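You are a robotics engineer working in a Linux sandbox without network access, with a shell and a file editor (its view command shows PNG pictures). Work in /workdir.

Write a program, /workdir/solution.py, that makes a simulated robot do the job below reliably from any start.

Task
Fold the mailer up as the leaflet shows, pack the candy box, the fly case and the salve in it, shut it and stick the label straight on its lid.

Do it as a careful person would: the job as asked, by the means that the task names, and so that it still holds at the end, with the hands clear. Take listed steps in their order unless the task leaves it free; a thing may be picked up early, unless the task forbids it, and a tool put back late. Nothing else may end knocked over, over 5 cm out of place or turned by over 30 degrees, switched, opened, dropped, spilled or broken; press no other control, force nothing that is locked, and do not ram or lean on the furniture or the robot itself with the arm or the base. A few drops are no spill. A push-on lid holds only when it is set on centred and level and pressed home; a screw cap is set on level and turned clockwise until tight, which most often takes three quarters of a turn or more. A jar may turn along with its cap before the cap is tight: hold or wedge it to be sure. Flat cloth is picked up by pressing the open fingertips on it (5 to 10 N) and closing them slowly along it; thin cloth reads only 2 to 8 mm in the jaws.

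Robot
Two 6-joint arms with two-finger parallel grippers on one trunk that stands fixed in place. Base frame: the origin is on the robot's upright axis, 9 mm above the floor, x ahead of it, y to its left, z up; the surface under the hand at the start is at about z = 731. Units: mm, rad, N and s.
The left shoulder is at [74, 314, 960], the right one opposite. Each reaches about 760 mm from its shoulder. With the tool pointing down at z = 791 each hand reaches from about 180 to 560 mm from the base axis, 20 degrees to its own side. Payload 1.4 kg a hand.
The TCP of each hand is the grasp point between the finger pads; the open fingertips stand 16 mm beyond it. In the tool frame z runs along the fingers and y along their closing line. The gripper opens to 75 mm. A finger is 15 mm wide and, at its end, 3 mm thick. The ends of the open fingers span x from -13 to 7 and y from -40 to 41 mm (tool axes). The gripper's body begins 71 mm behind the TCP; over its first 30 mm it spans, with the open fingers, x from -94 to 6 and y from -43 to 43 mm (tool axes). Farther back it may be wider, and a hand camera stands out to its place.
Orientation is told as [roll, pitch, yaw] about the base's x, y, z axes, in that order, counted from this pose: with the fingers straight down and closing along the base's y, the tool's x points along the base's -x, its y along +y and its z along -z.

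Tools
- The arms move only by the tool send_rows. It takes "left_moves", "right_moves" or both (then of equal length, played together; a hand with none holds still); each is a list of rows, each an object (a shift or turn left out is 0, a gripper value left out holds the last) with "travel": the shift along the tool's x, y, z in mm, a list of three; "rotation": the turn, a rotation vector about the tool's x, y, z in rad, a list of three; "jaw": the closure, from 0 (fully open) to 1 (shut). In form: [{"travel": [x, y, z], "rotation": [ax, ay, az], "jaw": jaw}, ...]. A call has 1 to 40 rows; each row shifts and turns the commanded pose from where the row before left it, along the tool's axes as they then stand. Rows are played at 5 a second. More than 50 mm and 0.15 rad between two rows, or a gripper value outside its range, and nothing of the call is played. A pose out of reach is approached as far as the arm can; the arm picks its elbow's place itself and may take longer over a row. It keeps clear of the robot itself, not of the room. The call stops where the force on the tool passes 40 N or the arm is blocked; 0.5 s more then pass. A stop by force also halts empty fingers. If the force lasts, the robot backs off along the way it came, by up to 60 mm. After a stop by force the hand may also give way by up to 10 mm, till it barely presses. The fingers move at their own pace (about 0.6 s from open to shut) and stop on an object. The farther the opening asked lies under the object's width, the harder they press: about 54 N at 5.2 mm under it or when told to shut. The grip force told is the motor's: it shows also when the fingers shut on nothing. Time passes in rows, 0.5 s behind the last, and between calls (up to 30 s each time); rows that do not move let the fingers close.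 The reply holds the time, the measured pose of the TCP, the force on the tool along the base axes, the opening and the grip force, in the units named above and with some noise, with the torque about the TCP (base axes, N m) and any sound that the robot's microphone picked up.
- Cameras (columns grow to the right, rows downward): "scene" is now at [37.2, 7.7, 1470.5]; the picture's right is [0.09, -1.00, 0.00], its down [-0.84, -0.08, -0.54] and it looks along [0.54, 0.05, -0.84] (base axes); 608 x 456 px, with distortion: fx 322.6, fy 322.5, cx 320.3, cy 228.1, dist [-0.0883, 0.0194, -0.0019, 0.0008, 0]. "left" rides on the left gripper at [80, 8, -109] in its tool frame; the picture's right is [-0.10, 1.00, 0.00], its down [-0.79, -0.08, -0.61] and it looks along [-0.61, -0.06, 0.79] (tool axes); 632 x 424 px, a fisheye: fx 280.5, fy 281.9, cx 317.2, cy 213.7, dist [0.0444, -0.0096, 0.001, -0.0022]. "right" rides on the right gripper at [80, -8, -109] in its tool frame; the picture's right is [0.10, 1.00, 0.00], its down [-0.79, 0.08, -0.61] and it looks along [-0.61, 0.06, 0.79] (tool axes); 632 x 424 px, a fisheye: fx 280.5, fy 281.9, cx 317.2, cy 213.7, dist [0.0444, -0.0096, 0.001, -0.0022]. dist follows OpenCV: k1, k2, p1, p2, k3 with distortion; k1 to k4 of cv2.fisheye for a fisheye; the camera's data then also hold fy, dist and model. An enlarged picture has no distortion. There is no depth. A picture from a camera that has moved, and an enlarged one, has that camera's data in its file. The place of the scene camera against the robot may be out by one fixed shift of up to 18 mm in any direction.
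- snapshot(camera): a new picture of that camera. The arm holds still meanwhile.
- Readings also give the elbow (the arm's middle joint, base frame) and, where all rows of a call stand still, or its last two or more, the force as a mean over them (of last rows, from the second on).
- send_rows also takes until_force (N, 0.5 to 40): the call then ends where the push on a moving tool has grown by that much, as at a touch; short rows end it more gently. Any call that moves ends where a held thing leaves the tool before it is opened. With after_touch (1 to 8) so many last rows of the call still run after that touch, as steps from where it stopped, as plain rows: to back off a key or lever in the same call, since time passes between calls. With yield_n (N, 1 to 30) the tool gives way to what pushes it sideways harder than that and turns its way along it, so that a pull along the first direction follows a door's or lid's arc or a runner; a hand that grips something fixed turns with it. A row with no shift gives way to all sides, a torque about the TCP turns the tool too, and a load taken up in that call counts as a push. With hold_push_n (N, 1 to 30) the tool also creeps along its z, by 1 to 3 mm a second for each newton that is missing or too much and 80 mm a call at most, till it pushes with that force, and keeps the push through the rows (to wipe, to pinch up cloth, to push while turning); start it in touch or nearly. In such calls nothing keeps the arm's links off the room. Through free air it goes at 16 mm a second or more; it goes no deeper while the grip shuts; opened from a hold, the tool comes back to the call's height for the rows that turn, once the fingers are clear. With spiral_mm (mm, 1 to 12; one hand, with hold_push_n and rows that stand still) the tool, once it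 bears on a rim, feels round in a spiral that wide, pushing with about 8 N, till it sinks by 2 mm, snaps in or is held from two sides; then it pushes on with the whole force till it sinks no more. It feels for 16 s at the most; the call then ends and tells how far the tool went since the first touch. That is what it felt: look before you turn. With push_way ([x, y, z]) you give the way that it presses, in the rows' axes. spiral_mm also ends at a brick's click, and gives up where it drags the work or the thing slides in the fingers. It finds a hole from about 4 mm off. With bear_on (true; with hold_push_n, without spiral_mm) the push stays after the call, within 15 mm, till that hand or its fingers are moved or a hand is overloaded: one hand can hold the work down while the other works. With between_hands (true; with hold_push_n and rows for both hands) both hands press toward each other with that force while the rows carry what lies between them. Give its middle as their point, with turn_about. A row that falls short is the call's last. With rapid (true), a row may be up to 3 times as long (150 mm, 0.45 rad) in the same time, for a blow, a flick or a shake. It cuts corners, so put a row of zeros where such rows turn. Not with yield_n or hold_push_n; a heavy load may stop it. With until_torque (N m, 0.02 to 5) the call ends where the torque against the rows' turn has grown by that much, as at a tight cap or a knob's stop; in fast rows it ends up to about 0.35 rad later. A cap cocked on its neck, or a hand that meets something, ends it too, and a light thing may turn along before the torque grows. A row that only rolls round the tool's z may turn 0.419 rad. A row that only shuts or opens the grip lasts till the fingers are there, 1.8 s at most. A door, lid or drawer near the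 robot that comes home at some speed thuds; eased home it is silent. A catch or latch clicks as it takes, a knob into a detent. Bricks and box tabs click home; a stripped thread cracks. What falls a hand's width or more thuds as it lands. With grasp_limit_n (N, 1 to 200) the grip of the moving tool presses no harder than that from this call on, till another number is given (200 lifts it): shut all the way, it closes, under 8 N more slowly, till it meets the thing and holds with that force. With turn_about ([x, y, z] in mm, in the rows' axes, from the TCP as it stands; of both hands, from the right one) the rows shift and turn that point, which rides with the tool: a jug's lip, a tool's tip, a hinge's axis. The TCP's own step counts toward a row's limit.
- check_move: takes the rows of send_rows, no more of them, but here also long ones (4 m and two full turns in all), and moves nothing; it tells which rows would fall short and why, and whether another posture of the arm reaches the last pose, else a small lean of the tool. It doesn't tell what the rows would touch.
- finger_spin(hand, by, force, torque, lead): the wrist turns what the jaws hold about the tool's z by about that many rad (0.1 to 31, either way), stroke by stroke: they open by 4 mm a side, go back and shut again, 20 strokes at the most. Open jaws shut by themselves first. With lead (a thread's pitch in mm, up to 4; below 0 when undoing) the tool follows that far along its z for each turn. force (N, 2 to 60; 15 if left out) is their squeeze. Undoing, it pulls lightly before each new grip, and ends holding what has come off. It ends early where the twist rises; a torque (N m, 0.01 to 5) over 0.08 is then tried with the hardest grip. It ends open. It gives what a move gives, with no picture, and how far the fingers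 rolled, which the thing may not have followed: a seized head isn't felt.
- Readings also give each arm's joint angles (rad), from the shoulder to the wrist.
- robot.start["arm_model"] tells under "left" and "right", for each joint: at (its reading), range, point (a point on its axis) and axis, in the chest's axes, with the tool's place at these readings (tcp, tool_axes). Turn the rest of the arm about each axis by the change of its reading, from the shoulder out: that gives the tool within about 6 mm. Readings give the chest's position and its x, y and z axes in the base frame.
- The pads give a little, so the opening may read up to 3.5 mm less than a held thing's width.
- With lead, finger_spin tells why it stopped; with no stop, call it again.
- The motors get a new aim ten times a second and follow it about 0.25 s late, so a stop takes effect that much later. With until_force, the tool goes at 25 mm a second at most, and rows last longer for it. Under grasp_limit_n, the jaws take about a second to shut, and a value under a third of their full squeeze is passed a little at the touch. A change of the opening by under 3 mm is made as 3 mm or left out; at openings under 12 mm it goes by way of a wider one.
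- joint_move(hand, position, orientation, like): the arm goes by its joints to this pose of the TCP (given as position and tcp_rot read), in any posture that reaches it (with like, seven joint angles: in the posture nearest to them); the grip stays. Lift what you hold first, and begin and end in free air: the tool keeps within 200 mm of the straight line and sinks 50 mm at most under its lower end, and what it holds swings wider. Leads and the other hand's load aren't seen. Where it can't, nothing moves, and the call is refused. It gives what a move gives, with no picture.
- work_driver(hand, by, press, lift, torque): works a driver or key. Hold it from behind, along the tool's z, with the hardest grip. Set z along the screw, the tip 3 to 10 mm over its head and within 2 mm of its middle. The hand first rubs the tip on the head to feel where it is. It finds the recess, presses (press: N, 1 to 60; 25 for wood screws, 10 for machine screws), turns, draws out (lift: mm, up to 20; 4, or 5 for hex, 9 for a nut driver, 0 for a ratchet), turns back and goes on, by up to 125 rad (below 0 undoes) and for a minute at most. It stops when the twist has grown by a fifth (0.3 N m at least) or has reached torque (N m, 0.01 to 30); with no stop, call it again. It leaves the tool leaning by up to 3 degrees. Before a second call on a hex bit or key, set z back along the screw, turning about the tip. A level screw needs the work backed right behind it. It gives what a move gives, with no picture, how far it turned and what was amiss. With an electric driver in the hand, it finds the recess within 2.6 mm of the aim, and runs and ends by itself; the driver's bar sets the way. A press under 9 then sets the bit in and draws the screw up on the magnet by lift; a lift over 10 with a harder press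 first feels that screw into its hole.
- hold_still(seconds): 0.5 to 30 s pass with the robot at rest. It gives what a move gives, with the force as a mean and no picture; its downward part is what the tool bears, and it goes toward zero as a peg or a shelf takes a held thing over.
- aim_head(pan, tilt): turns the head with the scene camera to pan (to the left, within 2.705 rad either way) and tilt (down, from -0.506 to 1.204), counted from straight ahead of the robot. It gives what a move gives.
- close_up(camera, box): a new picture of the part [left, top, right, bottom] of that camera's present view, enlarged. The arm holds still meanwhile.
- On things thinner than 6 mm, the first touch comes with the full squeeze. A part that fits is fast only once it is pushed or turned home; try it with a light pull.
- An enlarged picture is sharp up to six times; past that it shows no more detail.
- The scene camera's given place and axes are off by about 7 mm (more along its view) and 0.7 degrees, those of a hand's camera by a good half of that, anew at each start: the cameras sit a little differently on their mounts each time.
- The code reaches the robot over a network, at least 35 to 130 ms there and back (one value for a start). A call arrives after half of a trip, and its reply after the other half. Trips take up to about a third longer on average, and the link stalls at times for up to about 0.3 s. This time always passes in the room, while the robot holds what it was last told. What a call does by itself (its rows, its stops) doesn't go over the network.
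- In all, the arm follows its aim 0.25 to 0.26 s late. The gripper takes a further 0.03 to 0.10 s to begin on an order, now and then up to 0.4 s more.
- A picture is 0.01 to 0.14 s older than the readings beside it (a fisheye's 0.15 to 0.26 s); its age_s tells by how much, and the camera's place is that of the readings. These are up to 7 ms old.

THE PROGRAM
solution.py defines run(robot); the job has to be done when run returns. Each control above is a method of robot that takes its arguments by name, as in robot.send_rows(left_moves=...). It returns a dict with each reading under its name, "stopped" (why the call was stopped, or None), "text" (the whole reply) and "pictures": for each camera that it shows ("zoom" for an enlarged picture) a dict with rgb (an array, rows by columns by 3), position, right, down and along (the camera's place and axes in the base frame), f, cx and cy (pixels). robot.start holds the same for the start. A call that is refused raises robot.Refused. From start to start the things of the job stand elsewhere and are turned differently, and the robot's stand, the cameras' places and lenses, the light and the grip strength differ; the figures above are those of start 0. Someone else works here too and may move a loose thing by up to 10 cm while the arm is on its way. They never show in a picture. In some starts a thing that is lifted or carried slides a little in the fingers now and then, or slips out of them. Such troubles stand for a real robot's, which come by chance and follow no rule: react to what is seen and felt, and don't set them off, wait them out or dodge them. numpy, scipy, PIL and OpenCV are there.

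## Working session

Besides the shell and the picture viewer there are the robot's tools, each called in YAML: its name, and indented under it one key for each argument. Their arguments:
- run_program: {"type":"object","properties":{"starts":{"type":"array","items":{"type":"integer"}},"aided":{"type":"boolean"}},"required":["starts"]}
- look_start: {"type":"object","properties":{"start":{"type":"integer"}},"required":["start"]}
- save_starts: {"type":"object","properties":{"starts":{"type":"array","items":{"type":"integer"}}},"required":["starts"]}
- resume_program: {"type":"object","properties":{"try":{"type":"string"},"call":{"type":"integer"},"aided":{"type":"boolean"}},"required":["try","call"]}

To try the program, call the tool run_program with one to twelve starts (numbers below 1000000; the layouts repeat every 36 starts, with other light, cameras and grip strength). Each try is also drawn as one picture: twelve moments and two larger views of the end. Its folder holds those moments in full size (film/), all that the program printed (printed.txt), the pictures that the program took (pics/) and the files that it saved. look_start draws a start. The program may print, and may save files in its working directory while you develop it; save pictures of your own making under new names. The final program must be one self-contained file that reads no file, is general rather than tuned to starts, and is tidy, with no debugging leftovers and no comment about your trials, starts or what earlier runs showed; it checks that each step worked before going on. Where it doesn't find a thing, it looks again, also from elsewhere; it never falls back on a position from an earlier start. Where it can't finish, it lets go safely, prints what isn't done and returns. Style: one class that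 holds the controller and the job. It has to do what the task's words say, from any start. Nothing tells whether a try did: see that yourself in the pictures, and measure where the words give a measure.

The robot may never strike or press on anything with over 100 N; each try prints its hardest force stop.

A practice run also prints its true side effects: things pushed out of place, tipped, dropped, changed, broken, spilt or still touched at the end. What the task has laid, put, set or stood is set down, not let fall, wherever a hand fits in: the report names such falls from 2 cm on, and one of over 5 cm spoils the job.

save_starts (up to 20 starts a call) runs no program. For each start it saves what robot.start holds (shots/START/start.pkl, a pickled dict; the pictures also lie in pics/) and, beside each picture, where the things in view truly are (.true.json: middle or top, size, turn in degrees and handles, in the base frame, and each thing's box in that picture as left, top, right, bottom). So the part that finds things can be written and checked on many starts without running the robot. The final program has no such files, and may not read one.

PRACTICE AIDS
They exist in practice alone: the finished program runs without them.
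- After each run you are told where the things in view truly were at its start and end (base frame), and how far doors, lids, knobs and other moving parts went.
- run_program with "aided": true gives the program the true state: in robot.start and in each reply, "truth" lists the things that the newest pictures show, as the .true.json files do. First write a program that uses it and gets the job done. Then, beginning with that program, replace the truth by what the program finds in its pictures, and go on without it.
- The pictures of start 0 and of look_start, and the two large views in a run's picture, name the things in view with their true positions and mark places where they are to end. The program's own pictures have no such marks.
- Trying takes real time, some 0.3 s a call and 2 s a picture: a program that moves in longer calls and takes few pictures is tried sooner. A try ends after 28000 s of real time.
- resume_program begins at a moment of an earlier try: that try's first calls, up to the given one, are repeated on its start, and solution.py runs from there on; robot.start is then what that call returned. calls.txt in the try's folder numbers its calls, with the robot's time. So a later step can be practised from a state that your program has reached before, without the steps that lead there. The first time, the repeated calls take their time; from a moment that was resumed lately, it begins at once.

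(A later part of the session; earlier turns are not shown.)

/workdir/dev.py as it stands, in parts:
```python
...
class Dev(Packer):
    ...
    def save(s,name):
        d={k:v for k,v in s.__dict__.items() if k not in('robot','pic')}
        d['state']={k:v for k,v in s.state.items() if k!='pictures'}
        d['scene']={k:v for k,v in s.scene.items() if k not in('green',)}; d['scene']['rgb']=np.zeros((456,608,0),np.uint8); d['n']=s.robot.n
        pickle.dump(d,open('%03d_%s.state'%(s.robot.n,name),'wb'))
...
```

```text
truly, at the end (base frame, mm): mailer middle [416.0, 42.0, 734.0], turned -88.0 degrees; label middle [418.0, 20.0, 792.0], turned -88.0 degrees; mailer left wall top middle [413.0, 132.0, 792.0], turned to 85.8 degrees (shut 90.0, open 0.0); mailer left front ear middle [384.0, 131.0, 762.0], turned to 89.4 degrees (shut 90.0, open 0.0); mailer left outer wall middle [413.0, 136.0, 763.0], turned to 89.5 degrees (shut 90.0, open 0.0); mailer left inner wall middle [413.0, 129.0, 765.0], turned to 93.4 degrees (shut 90.0, open 0.0); mailer left lid wing middle [414.0, 122.0, 769.0], turned to 96.3 degrees (shut 90.0, open 0.0); mailer leaflet middle [576.0, 588.0, 865.0], turned -76.0 degrees; mailer right wall top middle [419.0, -48.0, 792.0], turned to 88.1 degrees (shut 90.0, open 0.0); mailer right front ear middle [390.0, -49.0, 762.0], turned to 89.4 degrees (shut 90.0, open 0.0); mailer front wall middle [364.0, 40.0, 763.0], turned to 89.3 degrees (shut 90.0, open 0.0)
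truly, parts that move: mailer right front ear turns from 90 (shut) to 0 (open) degrees: -0 at the start, -27.9 to 160.9 on the way, 89.4 at the end; mailer right outer wall turns from 90 (shut) to 0 (open) degrees: -0 at the start, -0 to 90.5 on the way, 89.5 at the end; mailer right wall top turns from 90 (shut) to 0 (open) degrees: -0 at the start, -0 to 94.2 on the way, 88.1 at the end; mailer left inner wall turns from 90 (shut) to 0 (open) degrees: -0 at the start, -5 to 133.2 on the way, 93.4 at the end; mailer right inner wall turns from 90 (shut) to 0 (open) degrees: 0 at the start, 0 to 132.5 on the way, 91.2 at the end; mailer left wall top turns from 90 (shut) to 0 (open) degrees: -0 at the start, -0 to 95.7 on the way, 85.8 at the end; mailer front wall turns from 90 (shut) to 0 (open) degrees: 0 at the start, 0 to 146.9 on the way, 89.3 at the end; mailer left front ear turns from 90 (shut) to 0 (open) degrees: -0 at the start, -27.9 to 156.1 on the way, 89.4 at the end
The mailer is folded, packed, shut and labelled.

start 368: the program ran to its end; ended at 1426 s after 822 calls; force stops 0; side effects: none; picture: runs/100_start368/film.png
truly, at the start (base frame, mm): mailer middle [342.0, 111.0, 736.0], turned -113.0 degrees; candy box middle [226.0, 449.0, 743.0], turned -177.0 degrees; mailer inside top [346.0, 109.0, 738.0], turned -113.0 degrees; fly case middle [357.0, 449.0, 743.0], turned 23.0 degrees; salve middle [232.0, 308.0, 743.0], turned -109.0 degrees; label middle [431.0, -227.0, 810.0], turned -121.0 degrees; mailer right outer wall middle [294.0, -1.0, 736.0], turned to -0.0 degrees (shut 90.0, open 0.0); mailer right wall top middle [281.0, -31.0, 736.0], turned to -0.0 degrees (shut 90.0, open 0.0); mailer right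 inner wall middle [268.0, -60.0, 736.0], turned to -0.0 degrees (shut 90.0, open 0.0); mailer right front ear middle [225.0, 39.0, 736.0], turned to -0.0 degrees (shut 90.0, open 0.0); mailer right back ear middle [370.0, -24.0, 736.0], turned to 0.0 degrees (shut 90.0, open 0.0); mailer left inner wall middle [417.0, 282.0, 736.0], turned to -0.0 degrees (shut 90.0, open 0.0); mailer front wall middle [269.0, 143.0, 736.0], turned to 0.0 degrees (shut 90.0, open 0.0); mailer back wall middle [416.0, 79.0, 736.0], turned to -0.0 degrees (shut 90.0, open 0.0); mailer left front ear middle [315.0, 246.0, 736.0], turned to -0.0 degrees (shut 90.0, open 0.0); mailer left wall top middle [404.0, 253.0, 736.0], turned to -0.0 degrees (shut 90.0, open 0.0)
truly, at the end (base frame, mm): mailer middle [434.0, 42.0, 736.0], turned -93.0 degrees; label middle [432.0, 20.0, 794.0], turned -94.0 degrees; label feeder middle [470.0, -250.0, 772.0], turned -121.0 degrees; mailer leaflet middle [564.0, 507.0, 868.0], turned -82.0 degrees; mailer left wall top middle [439.0, 132.0, 795.0], turned to 80.5 degrees (shut 90.0, open 0.0); mailer left front ear middle [410.0, 134.0, 764.0], turned to 89.4 degrees (shut 90.0, open 0.0); mailer left outer wall middle [439.0, 135.0, 766.0], turned to 89.6 degrees (shut 90.0, open 0.0); mailer left inner wall middle [439.0, 128.0, 767.0], turned to 98.7 degrees (shut 90.0, open 0.0); mailer left lid wing middle [440.0, 122.0, 771.0], turned to 94.7 degrees (shut 90.0, open 0.0); mailer front wall middle [383.0, 45.0, 765.0], turned to 89.3 degrees (shut 90.0, open 0.0); mailer tuck flap middle [386.0, 45.0, 764.0], turned to 88.1 degrees (shut 90.0, open 0.0); mailer right wall top middle [429.0, -48.0, 795.0], turned to 88.2 degrees (shut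 90.0, open 0.0)
truly, parts that move: mailer right outer wall turns from 90 (shut) to 0 (open) degrees: -0 at the start, -0 to 90.5 on the way, 89.5 at the end; mailer right wall top turns from 90 (shut) to 0 (open) degrees: -0 at the start, -0 to 94.4 on the way, 88.2 at the end; mailer right inner wall turns from 90 (shut) to 0 (open) degrees: -0 at the start, -0 to 129.4 on the way, 91.1 at the end; mailer right front ear turns from 90 (shut) to 0 (open) degrees: -0 at the start, -28.4 to 158.8 on the way, 89.4 at the end; mailer right back ear turns from 90 (shut) to 0 (open) degrees: 0 at the start, -39.5 to 158.8 on the way, 89.5 at the end; mailer left inner wall turns from 90 (shut) to 0 (open) degrees: -0 at the start, -0 to 129 on the way, 98.7 at the end; mailer front wall turns from 90 (shut) to 0 (open) degrees: 0 at the start, 0 to 147.1 on the way, 89.3 at the end; mailer back wall turns from 90 (shut) to 0 (open) degrees: -0 at the start, -0 to 151.2 on the way, 91.2 at the end
The mailer is folded, packed, shut and labelled.

start 405: the program ran to its end; ended at 1324 s after 725 calls; force stops 0; side effects: none; picture: runs/100_start405/film.png
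truly, at the start (base frame, mm): mailer middle [466.0, -45.0, 733.0], turned -86.0 degrees; candy box middle [498.0, 421.0, 740.0], turned 57.0 degrees; mailer inside top [470.0, -44.0, 735.0], turned -86.0 degrees; fly case middle [532.0, 279.0, 740.0], turned 175.0 degrees; salve middle [419.0, 302.0, 740.0], turned 92.0 degrees; label middle [478.0, -323.0, 807.0], turned -120.0 degrees; mailer left inner wall middle [454.0, 141.0, 733.0], turned to -0.0 degrees (shut 90.0, open 0.0); mailer left front ear middle [380.0, 62.0, 733.0], turned to -0.0 degrees (shut 90.0, open 0.0); mailer left wall top middle [456.0, 110.0, 733.0], turned to -0.0 degrees (shut 90.0, open 0.0); mailer left outer wall middle [458.0, 78.0, 733.0], turned to -0.0 degrees (shut 90.0, open 0.0); mailer left back ear middle [538.0, 73.0, 733.0], turned to 0.0 degrees (shut 90.0, open 0.0); label feeder middle [517.0, -345.0, 769.0], turned -120.0 degrees; mailer front wall middle [386.0, -50.0, 733.0], turned to 0.0 degrees (shut 90.0, open 0.0); mailer left lid wing middle [619.0, 69.0, 733.0], turned to 0.0 degrees (shut 90.0, open 0.0); mailer right inner wall middle [479.0, -230.0, 733.0], turned to -0.0 degrees (shut 90.0, open 0.0); mailer back wall middle [547.0, -39.0, 733.0], turned to -0.0 degrees (shut 90.0, open 0.0)
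truly, at the end (base frame, mm): mailer middle [435.0, 45.0, 733.0], turned -88.0 degrees; label middle [436.0, 24.0, 791.0], turned -88.0 degrees; label feeder middle [517.0, -345.0, 769.0], turned -120.0 degrees; mailer left wall top middle [431.0, 135.0, 792.0], turned to 84.3 degrees (shut 90.0, open 0.0); mailer left front ear middle [402.0, 134.0, 761.0], turned to 89.4 degrees (shut 90.0, open 0.0); mailer left outer wall middle [431.0, 138.0, 762.0], turned to 89.5 degrees (shut 90.0, open 0.0); mailer left inner wall middle [431.0, 131.0, 764.0], turned to 95.0 degrees (shut 90.0, open 0.0); mailer left lid wing middle [432.0, 125.0, 768.0], turned to 95.1 degrees (shut 90.0, open 0.0)
truly, parts that move: mailer left inner wall turns from 90 (shut) to 0 (open) degrees: -0 at the start, -5.5 to 131.3 on the way, 95 at the end; mailer left front ear turns from 90 (shut) to 0 (open) degrees: -0 at the start, -29.7 to 154.2 on the way, 89.4 at the end; mailer left wall top turns from 90 (shut) to 0 (open) degrees: -0 at the start, -0 to 93.5 on the way, 84.3 at the end; mailer left outer wall turns from 90 (shut) to 0 (open) degrees: -0 at the start, -0 to 90.5 on the way, 89.5 at the end; mailer left back ear turns from 90 (shut) to 0 (open) degrees: 0 at the start, -16.4 to 152.4 on the way, 89.5 at the end; mailer front wall turns from 90 (shut) to 0 (open) degrees: 0 at the start, 0 to 147.4 on the way, 89.3 at the end; mailer left lid wing turns from 90 (shut) to 0 (open) degrees: 0 at the start, -1.3 to 161.8 on the way, 95.1 at the end; mailer right inner wall turns from 90 (shut) to 0 (open) degrees: -0 at the start, -0 to 130.3 on the way, 92 at the end
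The mailer is folded, packed, shut and labelled.

start 443: the program ran to its end; ended at 1382 s after 767 calls; force stops 0; side effects: none; picture: runs/100_start443/film.png
truly, at the start (base frame, mm): mailer middle [480.0, -120.0, 736.0], turned -83.0 degrees; candy box middle [409.0, 145.0, 743.0], turned -107.0 degrees; mailer inside top [484.0, -120.0, 738.0], turned -83.0 degrees; fly case middle [465.0, 305.0, 743.0], turned 105.0 degrees; salve middle [382.0, 256.0, 743.0], turned 66.0 degrees; label middle [627.0, -377.0, 810.0], turned -49.0 degrees; mailer right inner wall middle [504.0, -305.0, 736.0], turned to 0.0 degrees (shut 90.0, open 0.0); mailer right front ear middle [416.0, -242.0, 736.0], turned to -0.0 degrees (shut 90.0, open 0.0); mailer right wall top middle [500.0, -274.0, 736.0], turned to -0.0 degrees (shut 90.0, open 0.0); mailer right outer wall middle [496.0, -242.0, 736.0], turned to -0.0 degrees (shut 90.0, open 0.0); label feeder middle [662.0, -348.0, 772.0], turned -49.0 degrees; mailer right back ear middle [573.0, -222.0, 736.0], turned to 0.0 degrees (shut 90.0, open 0.0)
truly, at the end (base frame, mm): mailer middle [470.0, 28.0, 736.0], turned -83.0 degrees; label middle [470.0, 5.0, 794.0], turned -83.0 degrees; mailer left wall top middle [459.0, 117.0, 795.0], turned to 84.7 degrees (shut 90.0, open 0.0); mailer left front ear middle [430.0, 113.0, 764.0], turned to 89.4 degrees (shut 90.0, open 0.0); mailer left outer wall middle [459.0, 120.0, 766.0], turned to 89.5 degrees (shut 90.0, open 0.0); mailer left inner wall middle [460.0, 113.0, 767.0], turned to 94.6 degrees (shut 90.0, open 0.0); mailer left lid wing middle [461.0, 107.0, 771.0], turned to 96.8 degrees (shut 90.0, open 0.0)
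truly, parts that move: mailer right inner wall turns from 90 (shut) to 0 (open) degrees: 0 at the start, 0 to 122.9 on the way, 91.7 at the end; mailer right front ear turns from 90 (shut) to 0 (open) degrees: -0 at the start, -42 to 165.1 on the way, 89.5 at the end; mailer right wall top turns from 90 (shut) to 0 (open) degrees: -0 at the start, -0 to 94.1 on the way, 87.6 at the end; mailer right outer wall turns from 90 (shut) to 0 (open) degrees: -0 at the start, -0 to 90.5 on the way, 89.5 at the end; mailer right back ear turns from 90 (shut) to 0 (open) degrees: 0 at the start, -32.7 to 152.1 on the way, 89.5 at the end; mailer front wall turns from 90 (shut) to 0 (open) degrees: -0 at the start, -0 to 150.4 on the way, 89.3 at the end; mailer left front ear turns from 90 (shut) to 0 (open) degrees: -0 at the start, -42 to 154.2 on the way, 89.4 at the end; mailer left outer wall turns from 90 (shut) to 0 (open) degrees: -0 at the start, -0 to 90.5 on the way, 89.5 at the end
The mailer is folded, packed, shut and labelled.

start 480: the program ran to its end; ended at 1419 s after 832 calls; force stops 0; side effects: none; picture: runs/100_start480/film.png
truly, at the start (base frame, mm): mailer middle [359.0, -144.0, 736.0], turned 32.0 degrees; candy box middle [579.0, 344.0, 743.0], turned 101.0 degrees; mailer inside top [356.0, -140.0, 738.0], turned 32.0 degrees; fly case middle [452.0, 378.0, 743.0], turned 75.0 degrees; salve middle [391.0, 224.0, 743.0], turned 124.0 degrees; label middle [237.0, -380.0, 810.0], turned -90.0 degrees; mailer front wall middle [401.0, -211.0, 736.0], turned to 0.0 degrees (shut 90.0, open 0.0); mailer back wall middle [316.0, -75.0, 736.0], turned to -0.0 degrees (shut 90.0, open 0.0); mailer left outer wall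 middle [255.0, -209.0, 736.0], turned to -0.0 degrees (shut 90.0, open 0.0); mailer left front ear middle [306.0, -270.0, 736.0], turned to -0.0 degrees (shut 90.0, open 0.0); mailer right outer wall middle [462.0, -78.0, 736.0], turned to -0.0 degrees (shut 90.0, open 0.0); mailer right front ear middle [496.0, -151.0, 736.0], turned to -0.0 degrees (shut 90.0, open 0.0); mailer left back ear middle [221.0, -137.0, 736.0], turned to 0.0 degrees (shut 90.0, open 0.0); mailer right back ear middle [412.0, -17.0, 736.0], turned to 0.0 degrees (shut 90.0, open 0.0); mailer left wall top middle [228.0, -226.0, 736.0], turned to -0.0 degrees (shut 90.0, open 0.0); mailer right wall top middle [490.0, -61.0, 736.0], turned to -0.0 degrees (shut 90.0, open 0.0)
truly, at the end (base frame, mm): mailer middle [449.0, 45.0, 736.0], turned -90.0 degrees; label middle [454.0, 25.0, 794.0], turned -92.0 degrees; label feeder middle [288.0, -373.0, 772.0], turned -94.0 degrees; mailer left wall top middle [450.0, 135.0, 795.0], turned to 83.9 degrees (shut 90.0, open 0.0); mailer left front ear middle [420.0, 135.0, 764.0], turned to 89.4 degrees (shut 90.0, open 0.0); mailer left outer wall middle [450.0, 138.0, 766.0], turned to 89.5 degrees (shut 90.0, open 0.0); mailer left inner wall middle [450.0, 131.0, 767.0], turned to 95.3 degrees (shut 90.0, open 0.0); mailer left lid wing middle [451.0, 123.0, 771.0], turned to 99.3 degrees (shut 90.0, open 0.0); mailer front wall middle [398.0, 45.0, 765.0], turned to 89.3 degrees (shut 90.0, open 0.0); mailer right wall top middle [449.0, -46.0, 794.0], turned to 87.9 degrees (shut 90.0, open 0.0); mailer tuck flap middle [401.0, 45.0, 764.0], turned to 88.1 degrees (shut 90.0, open 0.0)
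truly, parts that move: mailer front wall turns from 90 (shut) to 0 (open) degrees: 0 at the start, 0 to 146.2 on the way, 89.3 at the end; mailer back wall turns from 90 (shut) to 0 (open) degrees: -0 at the start, -0.1 to 151.6 on the way, 91.2 at the end; mailer left outer wall turns from 90 (shut) to 0 (open) degrees: -0 at the start, -0 to 90.5 on the way, 89.5 at the end; mailer left front ear turns from 90 (shut) to 0 (open) degrees: -0 at the start, -27.5 to 156.3 on the way, 89.4 at the end; mailer right outer wall turns from 90 (shut) to 0 (open) degrees: -0 at the start, -0 to 90.5 on the way, 89.5 at the end; mailer right front ear turns from 90 (shut) to 0 (open) degrees: -0 at the start, -27.5 to 162.7 on the way, 89.4 at the end; mailer left back ear turns from 90 (shut) to 0 (open) degrees: 0 at the start, -18.9 to 165.5 on the way, 89.5 at the end; mailer right back ear turns from 90 (shut) to 0 (open) degrees: 0 at the start, -41.1 to 154.8 on the way, 89.5 at the end
The mailer is folded, packed, shut and labelled.

start 517: the program ran to its end; ended at 1282 s after 722 calls; force stops 0; side effects: none; picture: runs/100_start517/film.png
truly, at the start (base frame, mm): mailer middle [385.0, 66.0, 733.0], turned -61.0 degrees; candy box middle [485.0, 464.0, 740.0], turned -112.0 degrees; mailer inside top [388.0, 68.0, 735.0], turned -61.0 degrees; fly case middle [376.0, 481.0, 740.0], turned -34.0 degrees; salve middle [328.0, 358.0, 740.0], turned 35.0 degrees; label middle [622.0, -206.0, 807.0], turned -53.0 degrees; mailer left inner wall middle [294.0, 229.0, 733.0], turned to -0.0 degrees (shut 90.0, open 0.0); mailer left wall top middle [309.0, 202.0, 733.0], turned to -0.0 degrees (shut 90.0, open 0.0); mailer left outer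 wall middle [325.0, 173.0, 733.0], turned to -0.0 degrees (shut 90.0, open 0.0); mailer left back ear middle [399.0, 203.0, 733.0], turned to 0.0 degrees (shut 90.0, open 0.0); mailer left front ear middle [261.0, 126.0, 733.0], turned to -0.0 degrees (shut 90.0, open 0.0); mailer left lid wing middle [474.0, 234.0, 733.0], turned to 0.0 degrees (shut 90.0, open 0.0); mailer right front ear middle [371.0, -70.0, 733.0], turned to -0.0 degrees (shut 90.0, open 0.0); mailer back wall middle [455.0, 106.0, 733.0], turned to -0.0 degrees (shut 90.0, open 0.0); mailer front wall middle [315.0, 27.0, 733.0], turned to 0.0 degrees (shut 90.0, open 0.0); mailer right inner wall middle [476.0, -96.0, 733.0], turned to -0.0 degrees (shut 90.0, open 0.0)
truly, at the end (base frame, mm): mailer middle [418.0, 49.0, 733.0], turned -91.0 degrees; label middle [421.0, 28.0, 791.0], turned -92.0 degrees; mailer left wall top middle [420.0, 139.0, 792.0], turned to 86.5 degrees (shut 90.0, open 0.0); mailer left front ear middle [390.0, 139.0, 761.0], turned to 89.4 degrees (shut 90.0, open 0.0); mailer left outer wall middle [420.0, 142.0, 763.0], turned to 89.5 degrees (shut 90.0, open 0.0); mailer left inner wall middle [420.0, 135.0, 764.0], turned to 92.8 degrees (shut 90.0, open 0.0); mailer left lid wing middle [421.0, 128.0, 768.0], turned to 95.9 degrees (shut 90.0, open 0.0); mailer front wall middle [366.0, 50.0, 762.0], turned to 89.3 degrees (shut 90.0, open 0.0); mailer right wall top middle [416.0, -42.0, 792.0], turned to 87.6 degrees (shut 90.0, open 0.0)
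truly, parts that move: mailer left inner wall turns from 90 (shut) to 0 (open) degrees: -0 at the start, -0 to 129.4 on the way, 92.8 at the end; mailer left wall top turns from 90 (shut) to 0 (open) degrees: -0 at the start, -0 to 94 on the way, 86.5 at the end; mailer left outer wall turns from 90 (shut) to 0 (open) degrees: -0 at the start, -0.1 to 90.5 on the way, 89.5 at the end; mailer left back ear turns from 90 (shut) to 0 (open) degrees: 0 at the start, -14.2 to 154.5 on the way, 89.5 at the end; mailer left front ear turns from 90 (shut) to 0 (open) degrees: -0 at the start, -29.2 to 153.6 on the way, 89.4 at the end; mailer left lid wing turns from 90 (shut) to 0 (open) degrees: 0 at the start, -0.7 to 163.2 on the way, 95.9 at the end; mailer right front ear turns from 90 (shut) to 0 (open) degrees: -0 at the start, -29.2 to 158.6 on the way, 89.4 at the end; mailer back wall turns from 90 (shut) to 0 (open) degrees: -0 at the start, -0 to 149.3 on the way, 91.2 at the end
The mailer is folded, packed, shut and labelled.

start 554: the program ran to its end; ended at 1455 s after 876 calls; force stops 0; side effects: none; picture: runs/100_start554/film.png
truly, at the start (base frame, mm): mailer middle [369.0, -6.0, 747.0], turned -67.0 degrees; candy box middle [472.0, 299.0, 754.0], turned 94.0 degrees; mailer inside top [373.0, -4.0, 748.0], turned -67.0 degrees; fly case middle [439.0, 457.0, 754.0], turned 2.0 degrees; salve middle [303.0, 353.0, 754.0], turned 158.0 degrees; label middle [549.0, -284.0, 820.0], turned -101.0 degrees; mailer left inner wall middle [297.0, 166.0, 747.0], turned to -0.0 degrees (shut 90.0, open 0.0); mailer left wall top middle [309.0, 137.0, 747.0], turned to -0.0 degrees (shut 90.0, open 0.0); mailer left outer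 wall middle [321.0, 107.0, 747.0], turned to -0.0 degrees (shut 90.0, open 0.0); mailer left back ear middle [398.0, 128.0, 747.0], turned to 0.0 degrees (shut 90.0, open 0.0); mailer left front ear middle [253.0, 67.0, 747.0], turned to -0.0 degrees (shut 90.0, open 0.0); mailer left lid wing middle [476.0, 151.0, 747.0], turned to 0.0 degrees (shut 90.0, open 0.0); mailer right front ear middle [340.0, -140.0, 747.0], turned to -0.0 degrees (shut 90.0, open 0.0); mailer right inner wall middle [442.0, -178.0, 747.0], turned to -0.0 degrees (shut 90.0, open 0.0); mailer right wall top middle [429.0, -149.0, 747.0], turned to -0.0 degrees (shut 90.0, open 0.0); label feeder middle [594.0, -293.0, 783.0], turned -101.0 degrees
truly, at the end (base frame, mm): mailer middle [438.0, 52.0, 747.0], turned -92.0 degrees; label middle [438.0, 30.0, 804.0], turned -92.0 degrees; mailer left wall top middle [441.0, 142.0, 805.0], turned to 85.4 degrees (shut 90.0, open 0.0); mailer left front ear middle [411.0, 142.0, 775.0], turned to 89.4 degrees (shut 90.0, open 0.0); mailer left outer wall middle [441.0, 145.0, 776.0], turned to 89.5 degrees (shut 90.0, open 0.0); mailer left inner wall middle [440.0, 138.0, 777.0], turned to 93.8 degrees (shut 90.0, open 0.0); mailer left lid wing middle [441.0, 131.0, 781.0], turned to 95.7 degrees (shut 90.0, open 0.0); mailer leaflet middle [629.0, 468.0, 878.0], turned -82.0 degrees; label feeder middle [594.0, -293.0, 783.0], turned -101.0 degrees; mailer front wall middle [386.0, 53.0, 775.0], turned to 89.3 degrees (shut 90.0, open 0.0); mailer tuck flap middle [389.0, 53.0, 775.0], turned to 88.1 degrees (shut 90.0, open 0.0); mailer lid middle [438.0, 52.0, 802.0], turned to 91.5 degrees (shut 90.0, open 0.0)
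truly, parts that move: mailer left inner wall turns from 90 (shut) to 0 (open) degrees: -0 at the start, -0 to 127 on the way, 93.8 at the end; mailer left wall top turns from 90 (shut) to 0 (open) degrees: -0 at the start, -0 to 95.2 on the way, 85.4 at the end; mailer left outer wall turns from 90 (shut) to 0 (open) degrees: -0 at the start, -0 to 90.5 on the way, 89.5 at the end; mailer left back ear turns from 90 (shut) to 0 (open) degrees: 0 at the start, -16.5 to 153.5 on the way, 89.5 at the end; mailer left front ear turns from 90 (shut) to 0 (open) degrees: -0 at the start, -30.3 to 172 on the way, 89.4 at the end; mailer left lid wing turns from 90 (shut) to 0 (open) degrees: 0 at the start, -1 to 162.7 on the way, 95.7 at the end; mailer right front ear turns from 90 (shut) to 0 (open) degrees: -0 at the start, -30.3 to 160.3 on the way, 89.4 at the end; mailer right inner wall turns from 90 (shut) to 0 (open) degrees: -0 at the start, -0 to 126.1 on the way, 91 at the end
The mailer is folded, packed, shut and labelled.

start 591: the program ran to its end; ended at 1351 s after 755 calls; force stops 0; side effects: none; picture: runs/100_start591/film.png
truly, at the start (base frame, mm): mailer middle [463.0, 20.0, 732.0], turned -108.0 degrees; candy box middle [434.0, 415.0, 739.0], turned 169.0 degrees; mailer inside top [467.0, 19.0, 733.0], turned -108.0 degrees; fly case middle [387.0, 235.0, 739.0], turned 173.0 degrees; salve middle [477.0, 297.0, 739.0], turned 90.0 degrees; label middle [585.0, -271.0, 806.0], turned -93.0 degrees; mailer right front ear middle [353.0, -63.0, 732.0], turned to -0.0 degrees (shut 90.0, open 0.0); mailer right wall top middle [416.0, -128.0, 732.0], turned to -0.0 degrees (shut 90.0, open 0.0); mailer right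 outer wall middle [425.0, -97.0, 732.0], turned to -0.0 degrees (shut 90.0, open 0.0); mailer front wall middle [386.0, 44.0, 732.0], turned to 0.0 degrees (shut 90.0, open 0.0); mailer right inner wall middle [406.0, -157.0, 732.0], turned to -0.0 degrees (shut 90.0, open 0.0); mailer left front ear middle [422.0, 151.0, 732.0], turned to -0.0 degrees (shut 90.0, open 0.0); mailer left wall top middle [510.0, 167.0, 732.0], turned to -0.0 degrees (shut 90.0, open 0.0); mailer left inner wall middle [520.0, 197.0, 732.0], turned to -0.0 degrees (shut 90.0, open 0.0); mailer left outer wall middle [500.0, 137.0, 732.0], turned to -0.0 degrees (shut 90.0, open 0.0); mailer right back ear middle [504.0, -111.0, 732.0], turned to 0.0 degrees (shut 90.0, open 0.0)
truly, at the end (base frame, mm): mailer middle [433.0, 47.0, 732.0], turned -85.0 degrees; label middle [441.0, 25.0, 790.0], turned -86.0 degrees; mailer left wall top middle [426.0, 137.0, 790.0], turned to 83.3 degrees (shut 90.0, open 0.0); mailer left front ear middle [397.0, 134.0, 760.0], turned to 89.4 degrees (shut 90.0, open 0.0); mailer left outer wall middle [426.0, 140.0, 761.0], turned to 89.6 degrees (shut 90.0, open 0.0); mailer left inner wall middle [426.0, 133.0, 763.0], turned to 95.9 degrees (shut 90.0, open 0.0); mailer left lid wing middle [428.0, 127.0, 767.0], turned to 95.5 degrees (shut 90.0, open 0.0); mailer front wall middle [382.0, 43.0, 761.0], turned to 89.3 degrees (shut 90.0, open 0.0)
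truly, parts that move: mailer right front ear turns from 90 (shut) to 0 (open) degrees: -0 at the start, -55.3 to 158.6 on the way, 89.4 at the end; mailer right wall top turns from 90 (shut) to 0 (open) degrees: -0 at the start, -0 to 94.8 on the way, 87.5 at the end; mailer right outer wall turns from 90 (shut) to 0 (open) degrees: -0 at the start, -0 to 90.5 on the way, 89.5 at the end; mailer front wall turns from 90 (shut) to 0 (open) degrees: 0 at the start, 0 to 154.1 on the way, 89.3 at the end; mailer right inner wall turns from 90 (shut) to 0 (open) degrees: -0 at the start, -0 to 130.4 on the way, 91.8 at the end; mailer left front ear turns from 90 (shut) to 0 (open) degrees: -0 at the start, -55.3 to 157.9 on the way, 89.4 at the end; mailer left wall top turns from 90 (shut) to 0 (open) degrees: -0 at the start, -0 to 94.4 on the way, 83.3 at the end; mailer left inner wall turns from 90 (shut) to 0 (open) degrees: -0 at the start, -6 to 130 on the way, 95.9 at the end
The mailer is folded, packed, shut and labelled.

start 628: the program ran to its end; ended at 1377 s after 803 calls; force stops 0; side effects: none; picture: runs/100_start628/film.png
truly, at the start (base frame, mm): mailer middle [433.0, -141.0, 746.0], turned -69.0 degrees; candy box middle [424.0, 178.0, 753.0], turned 118.0 degrees; mailer inside top [437.0, -139.0, 747.0], turned -69.0 degrees; fly case middle [552.0, 206.0, 753.0], turned 54.0 degrees; salve middle [535.0, 342.0, 753.0], turned 81.0 degrees; label middle [438.0, -424.0, 820.0], turned -90.0 degrees; mailer left front ear middle [319.0, -64.0, 746.0], turned to -0.0 degrees (shut 90.0, open 0.0); mailer front wall middle [358.0, -169.0, 746.0], turned to 0.0 degrees (shut 90.0, open 0.0); mailer left outer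 wall middle [390.0, -26.0, 746.0], turned to -0.0 degrees (shut 90.0, open 0.0); mailer left wall top middle [378.0, 4.0, 746.0], turned to -0.0 degrees (shut 90.0, open 0.0); mailer left inner wall middle [367.0, 33.0, 746.0], turned to -0.0 degrees (shut 90.0, open 0.0); mailer right front ear middle [399.0, -274.0, 746.0], turned to -0.0 degrees (shut 90.0, open 0.0); mailer left back ear middle [467.0, -8.0, 746.0], turned to 0.0 degrees (shut 90.0, open 0.0); mailer back wall middle [508.0, -112.0, 746.0], turned to -0.0 degrees (shut 90.0, open 0.0); mailer right outer wall middle [476.0, -255.0, 746.0], turned to -0.0 degrees (shut 90.0, open 0.0); mailer right wall top middle [488.0, -286.0, 746.0], turned to -0.0 degrees (shut 90.0, open 0.0)
truly, at the end (base frame, mm): mailer middle [448.0, 29.0, 746.0], turned -94.0 degrees; label middle [446.0, 6.0, 803.0], turned -94.0 degrees; label feeder middle [483.0, -424.0, 782.0], turned -90.0 degrees; mailer left front ear middle [425.0, 121.0, 774.0], turned to 89.4 degrees (shut 90.0, open 0.0); mailer left wall top middle [455.0, 119.0, 804.0], turned to 84.6 degrees (shut 90.0, open 0.0); mailer left outer wall middle [455.0, 122.0, 775.0], turned to 89.5 degrees (shut 90.0, open 0.0); mailer left inner wall middle [454.0, 115.0, 776.0], turned to 94.7 degrees (shut 90.0, open 0.0); mailer left lid wing middle [455.0, 107.0, 781.0], turned to 98.1 degrees (shut 90.0, open 0.0)
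truly, parts that move: mailer left front ear turns from 90 (shut) to 0 (open) degrees: -0 at the start, -27.9 to 153.5 on the way, 89.4 at the end; mailer front wall turns from 90 (shut) to 0 (open) degrees: 0 at the start, 0 to 146.9 on the way, 89.3 at the end; mailer left outer wall turns from 90 (shut) to 0 (open) degrees: -0 at the start, -0 to 90.5 on the way, 89.5 at the end; mailer left wall top turns from 90 (shut) to 0 (open) degrees: -0 at the start, -0 to 94.8 on the way, 84.6 at the end; mailer left inner wall turns from 90 (shut) to 0 (open) degrees: -0 at the start, -0 to 130.1 on the way, 94.7 at the end; mailer right front ear turns from 90 (shut) to 0 (open) degrees: -0 at the start, -27.9 to 161 on the way, 89.4 at the end; mailer left back ear turns from 90 (shut) to 0 (open) degrees: 0 at the start, -30.6 to 157.5 on the way, 89.5 at the end; mailer back wall turns from 90 (shut) to 0 (open) degrees: -0 at the start, -2.2 to 149 on the way, 91.2 at the end
The mailer is folded, packed, shut and labelled.
```

```bash
cd /workdir; tail -5 runs/100_start219/calls.txt | cut -c1-250; grep -n -i "stop" runs/100_start{219,256}/calls.txt | cut -c1-260; ls runs/100_start219/pics | grep png | tail -32 | tr '\n' ' '
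```

```text
815 1486.2 s send_rows
816 1487.8 s send_rows
817 1488.9 s send_rows
818 1494.0 s send_rows
819 1494.1 s close_up
603_left.png 614_zoom.png 624_zoom.png 625_zoom.png 626_scene.png 627_zoom.png 630_left.png 640_zoom.png 648_zoom.png 649_zoom.png 650_scene.png 651_zoom.png 654_left.png 663_zoom.png 672_zoom.png 673_zoom.png 680_zoom.png 705_zoom.png 712_zoom.png 741_zoom.png 755_zoom.png 773_zoom.png 792_zoom.png 814_zoom.png 816_left.png 818_scene.png 819_zoom.png 821_right.png 836_zoom.png 849_zoom.png 850_zoom.png 878_zoom.png 
```

```bash
cd /workdir && cat > ends.py <<'E'
import sys,glob,numpy as np
from PIL import Image,ImageDraw
tiles=[]
for d in sorted(glob.glob(f'runs/{sys.argv[1]}_*')):
    fs=sorted(glob.glob(d+'/pics/*.png'),key=lambda f:int(f.split('/')[-1].split('_')[0]))
    lefts=[i for i,f in enumerate(fs) if 'left' in f]
    z=[f for f in fs[lefts[-2]:] if 'zoom' in f]
    for f in (z[2],z[-1]):
        im=Image.open(f).convert('RGB'); w,h=im.size
        if f==z[-1]: im=im.crop((w*.12,h*.2,w*.88,h*.96))
        im=im.resize((280,210)); ImageDraw.Draw(im).text((4,4),d[14:],fill='white'); tiles.append(np.array(im))
while len(tiles)%6: tiles.append(0*tiles[0])
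Image.fromarray(np.vstack([np.hstack(tiles[i:i+6]) for i in range(0,len(tiles),6)])).save('a.png')
E
rm -f a.png; python3 ends.py 100; ls runs/100_start219; cat runs/100_start219/printed.txt | head
```

```text
calls.txt
film
film.png
pics
printed.txt
solution.py
The mailer is folded, packed, shut and labelled.
```

View /workdir/a.png

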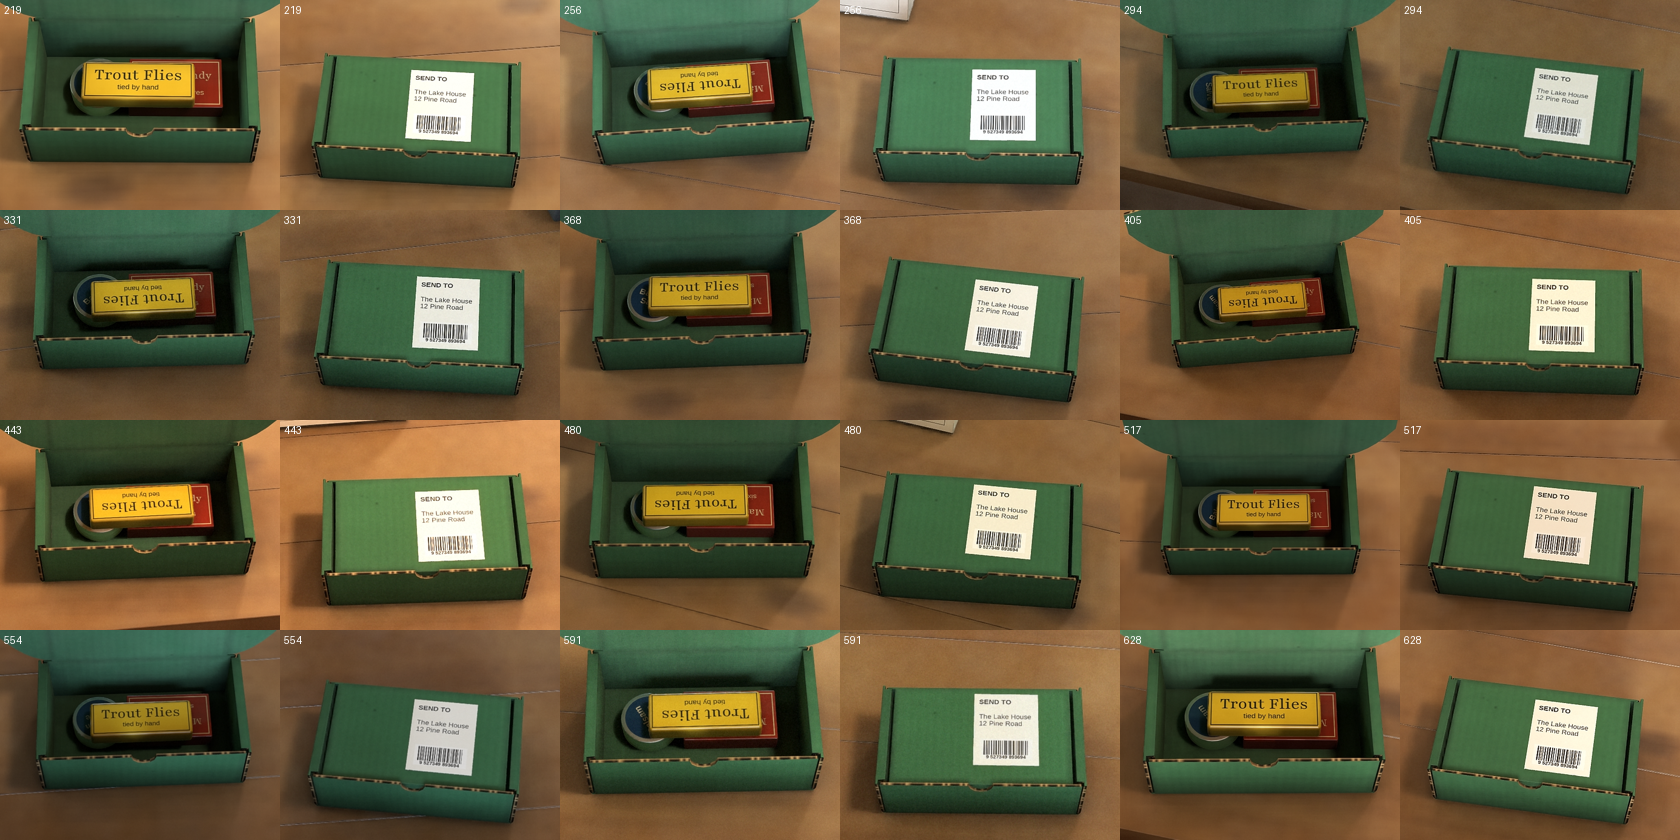

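```bash
cd /workdir && md5sum solution.py old/v100/solution.py && wc -l solution.py && python3 lint.py; grep -n "open(\|truth\|pickle\|imwrite\|np.save\|np.load\|imread" solution.py | head; grep -n "^class \|^def \|^import \|^from " solution.py | head -80
```

```text
066ded41929b5477b95bc8726fb340ad  solution.py
066ded41929b5477b95bc8726fb340ad  old/v100/solution.py
1897 solution.py
unused def run
unused def __init__
undefined set()
unused const []
long [] blank3 0 ['print(', 'print(']
9:import re
10:from contextlib import suppress
11:from functools import partial
12:from itertools import product
14:import cv2
15:import numpy as np
16:from scipy.optimize import least_squares
17:from scipy.spatial import cKDTree
18:from scipy.spatial.transform import Rotation as Rot
26:def unit(v):
31:def turn(axis, degrees):
35:def frame(place=(0, 0, 0), axes=None):
43:def small(x):
48:def rotvec(R):
52:def inv(T):
56:def put(T, points):
60:def about(point, axis, degrees):
65:def between(A, B, t):
70:def camera_frame(pic):
74:def project(pic, points):
93:def sample(image, pixels):
112:def arm_model(start, hand):
122:def forward(arm, q):
136:def weight_torques(T, J, points):
147:def true_tool(arm, q, push=None, error=None):
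159:def inverse(arm, goal, q):
176:def string(a, b, radius, count):
186:def arm_balls(arm, q):
199:def across(x, angle):
204:def alongside(y, angle):
209:def both_halves(half):
244:def along_edges(polygon, spacing=5.0):
256:def greenness(pic):
263:def find_edges(pic, T, points, normals, reach):
282:def fit_outline(pic, T, reaches=(25, 15, 8, 4, 3)):
298:def match_outline(pic, T, yaws, span):
318:def find_fingertips(pics, guesses):
343:def chart_blank():
356:def hangs_on(panel, other):
364:def shape_frames(shapes):
377:def rim_pixels(pic, T, shapes, which, hide=True):
398:def silhouettes(pic, T, shapes, size):
408:def edge_maps(pic):
421:def look_up(maps, pixels, normals):
427:def fit_shape(pic, T, guess, spreads, shift=40, swing=12):
516:def top_view(pic, plane, halves, cell):
523:def disc(size):
527:def find_patch(pic, name, plane, halves, slack=14, by_size=False):
556:def find_table(pic, point):
570:def find_leaflet(pic, table):
645:def lean(yaw=0.0, left=0.0, ahead=0.0):
650:def heading(T):
654:def apart(A, B):
659:def shortfall(lacks):
664:def steps(a, b, step=15):
668:def polar(hinge, angle, r, off=0.0):
674:def rolled(outer, angle, r, off=0.0):
679:def row(start, end):
684:def rows_needed(start, end, travel, rotation):
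689:def drawn_back(pose, distance):
695:class Packer:
1896:def run(robot):
```

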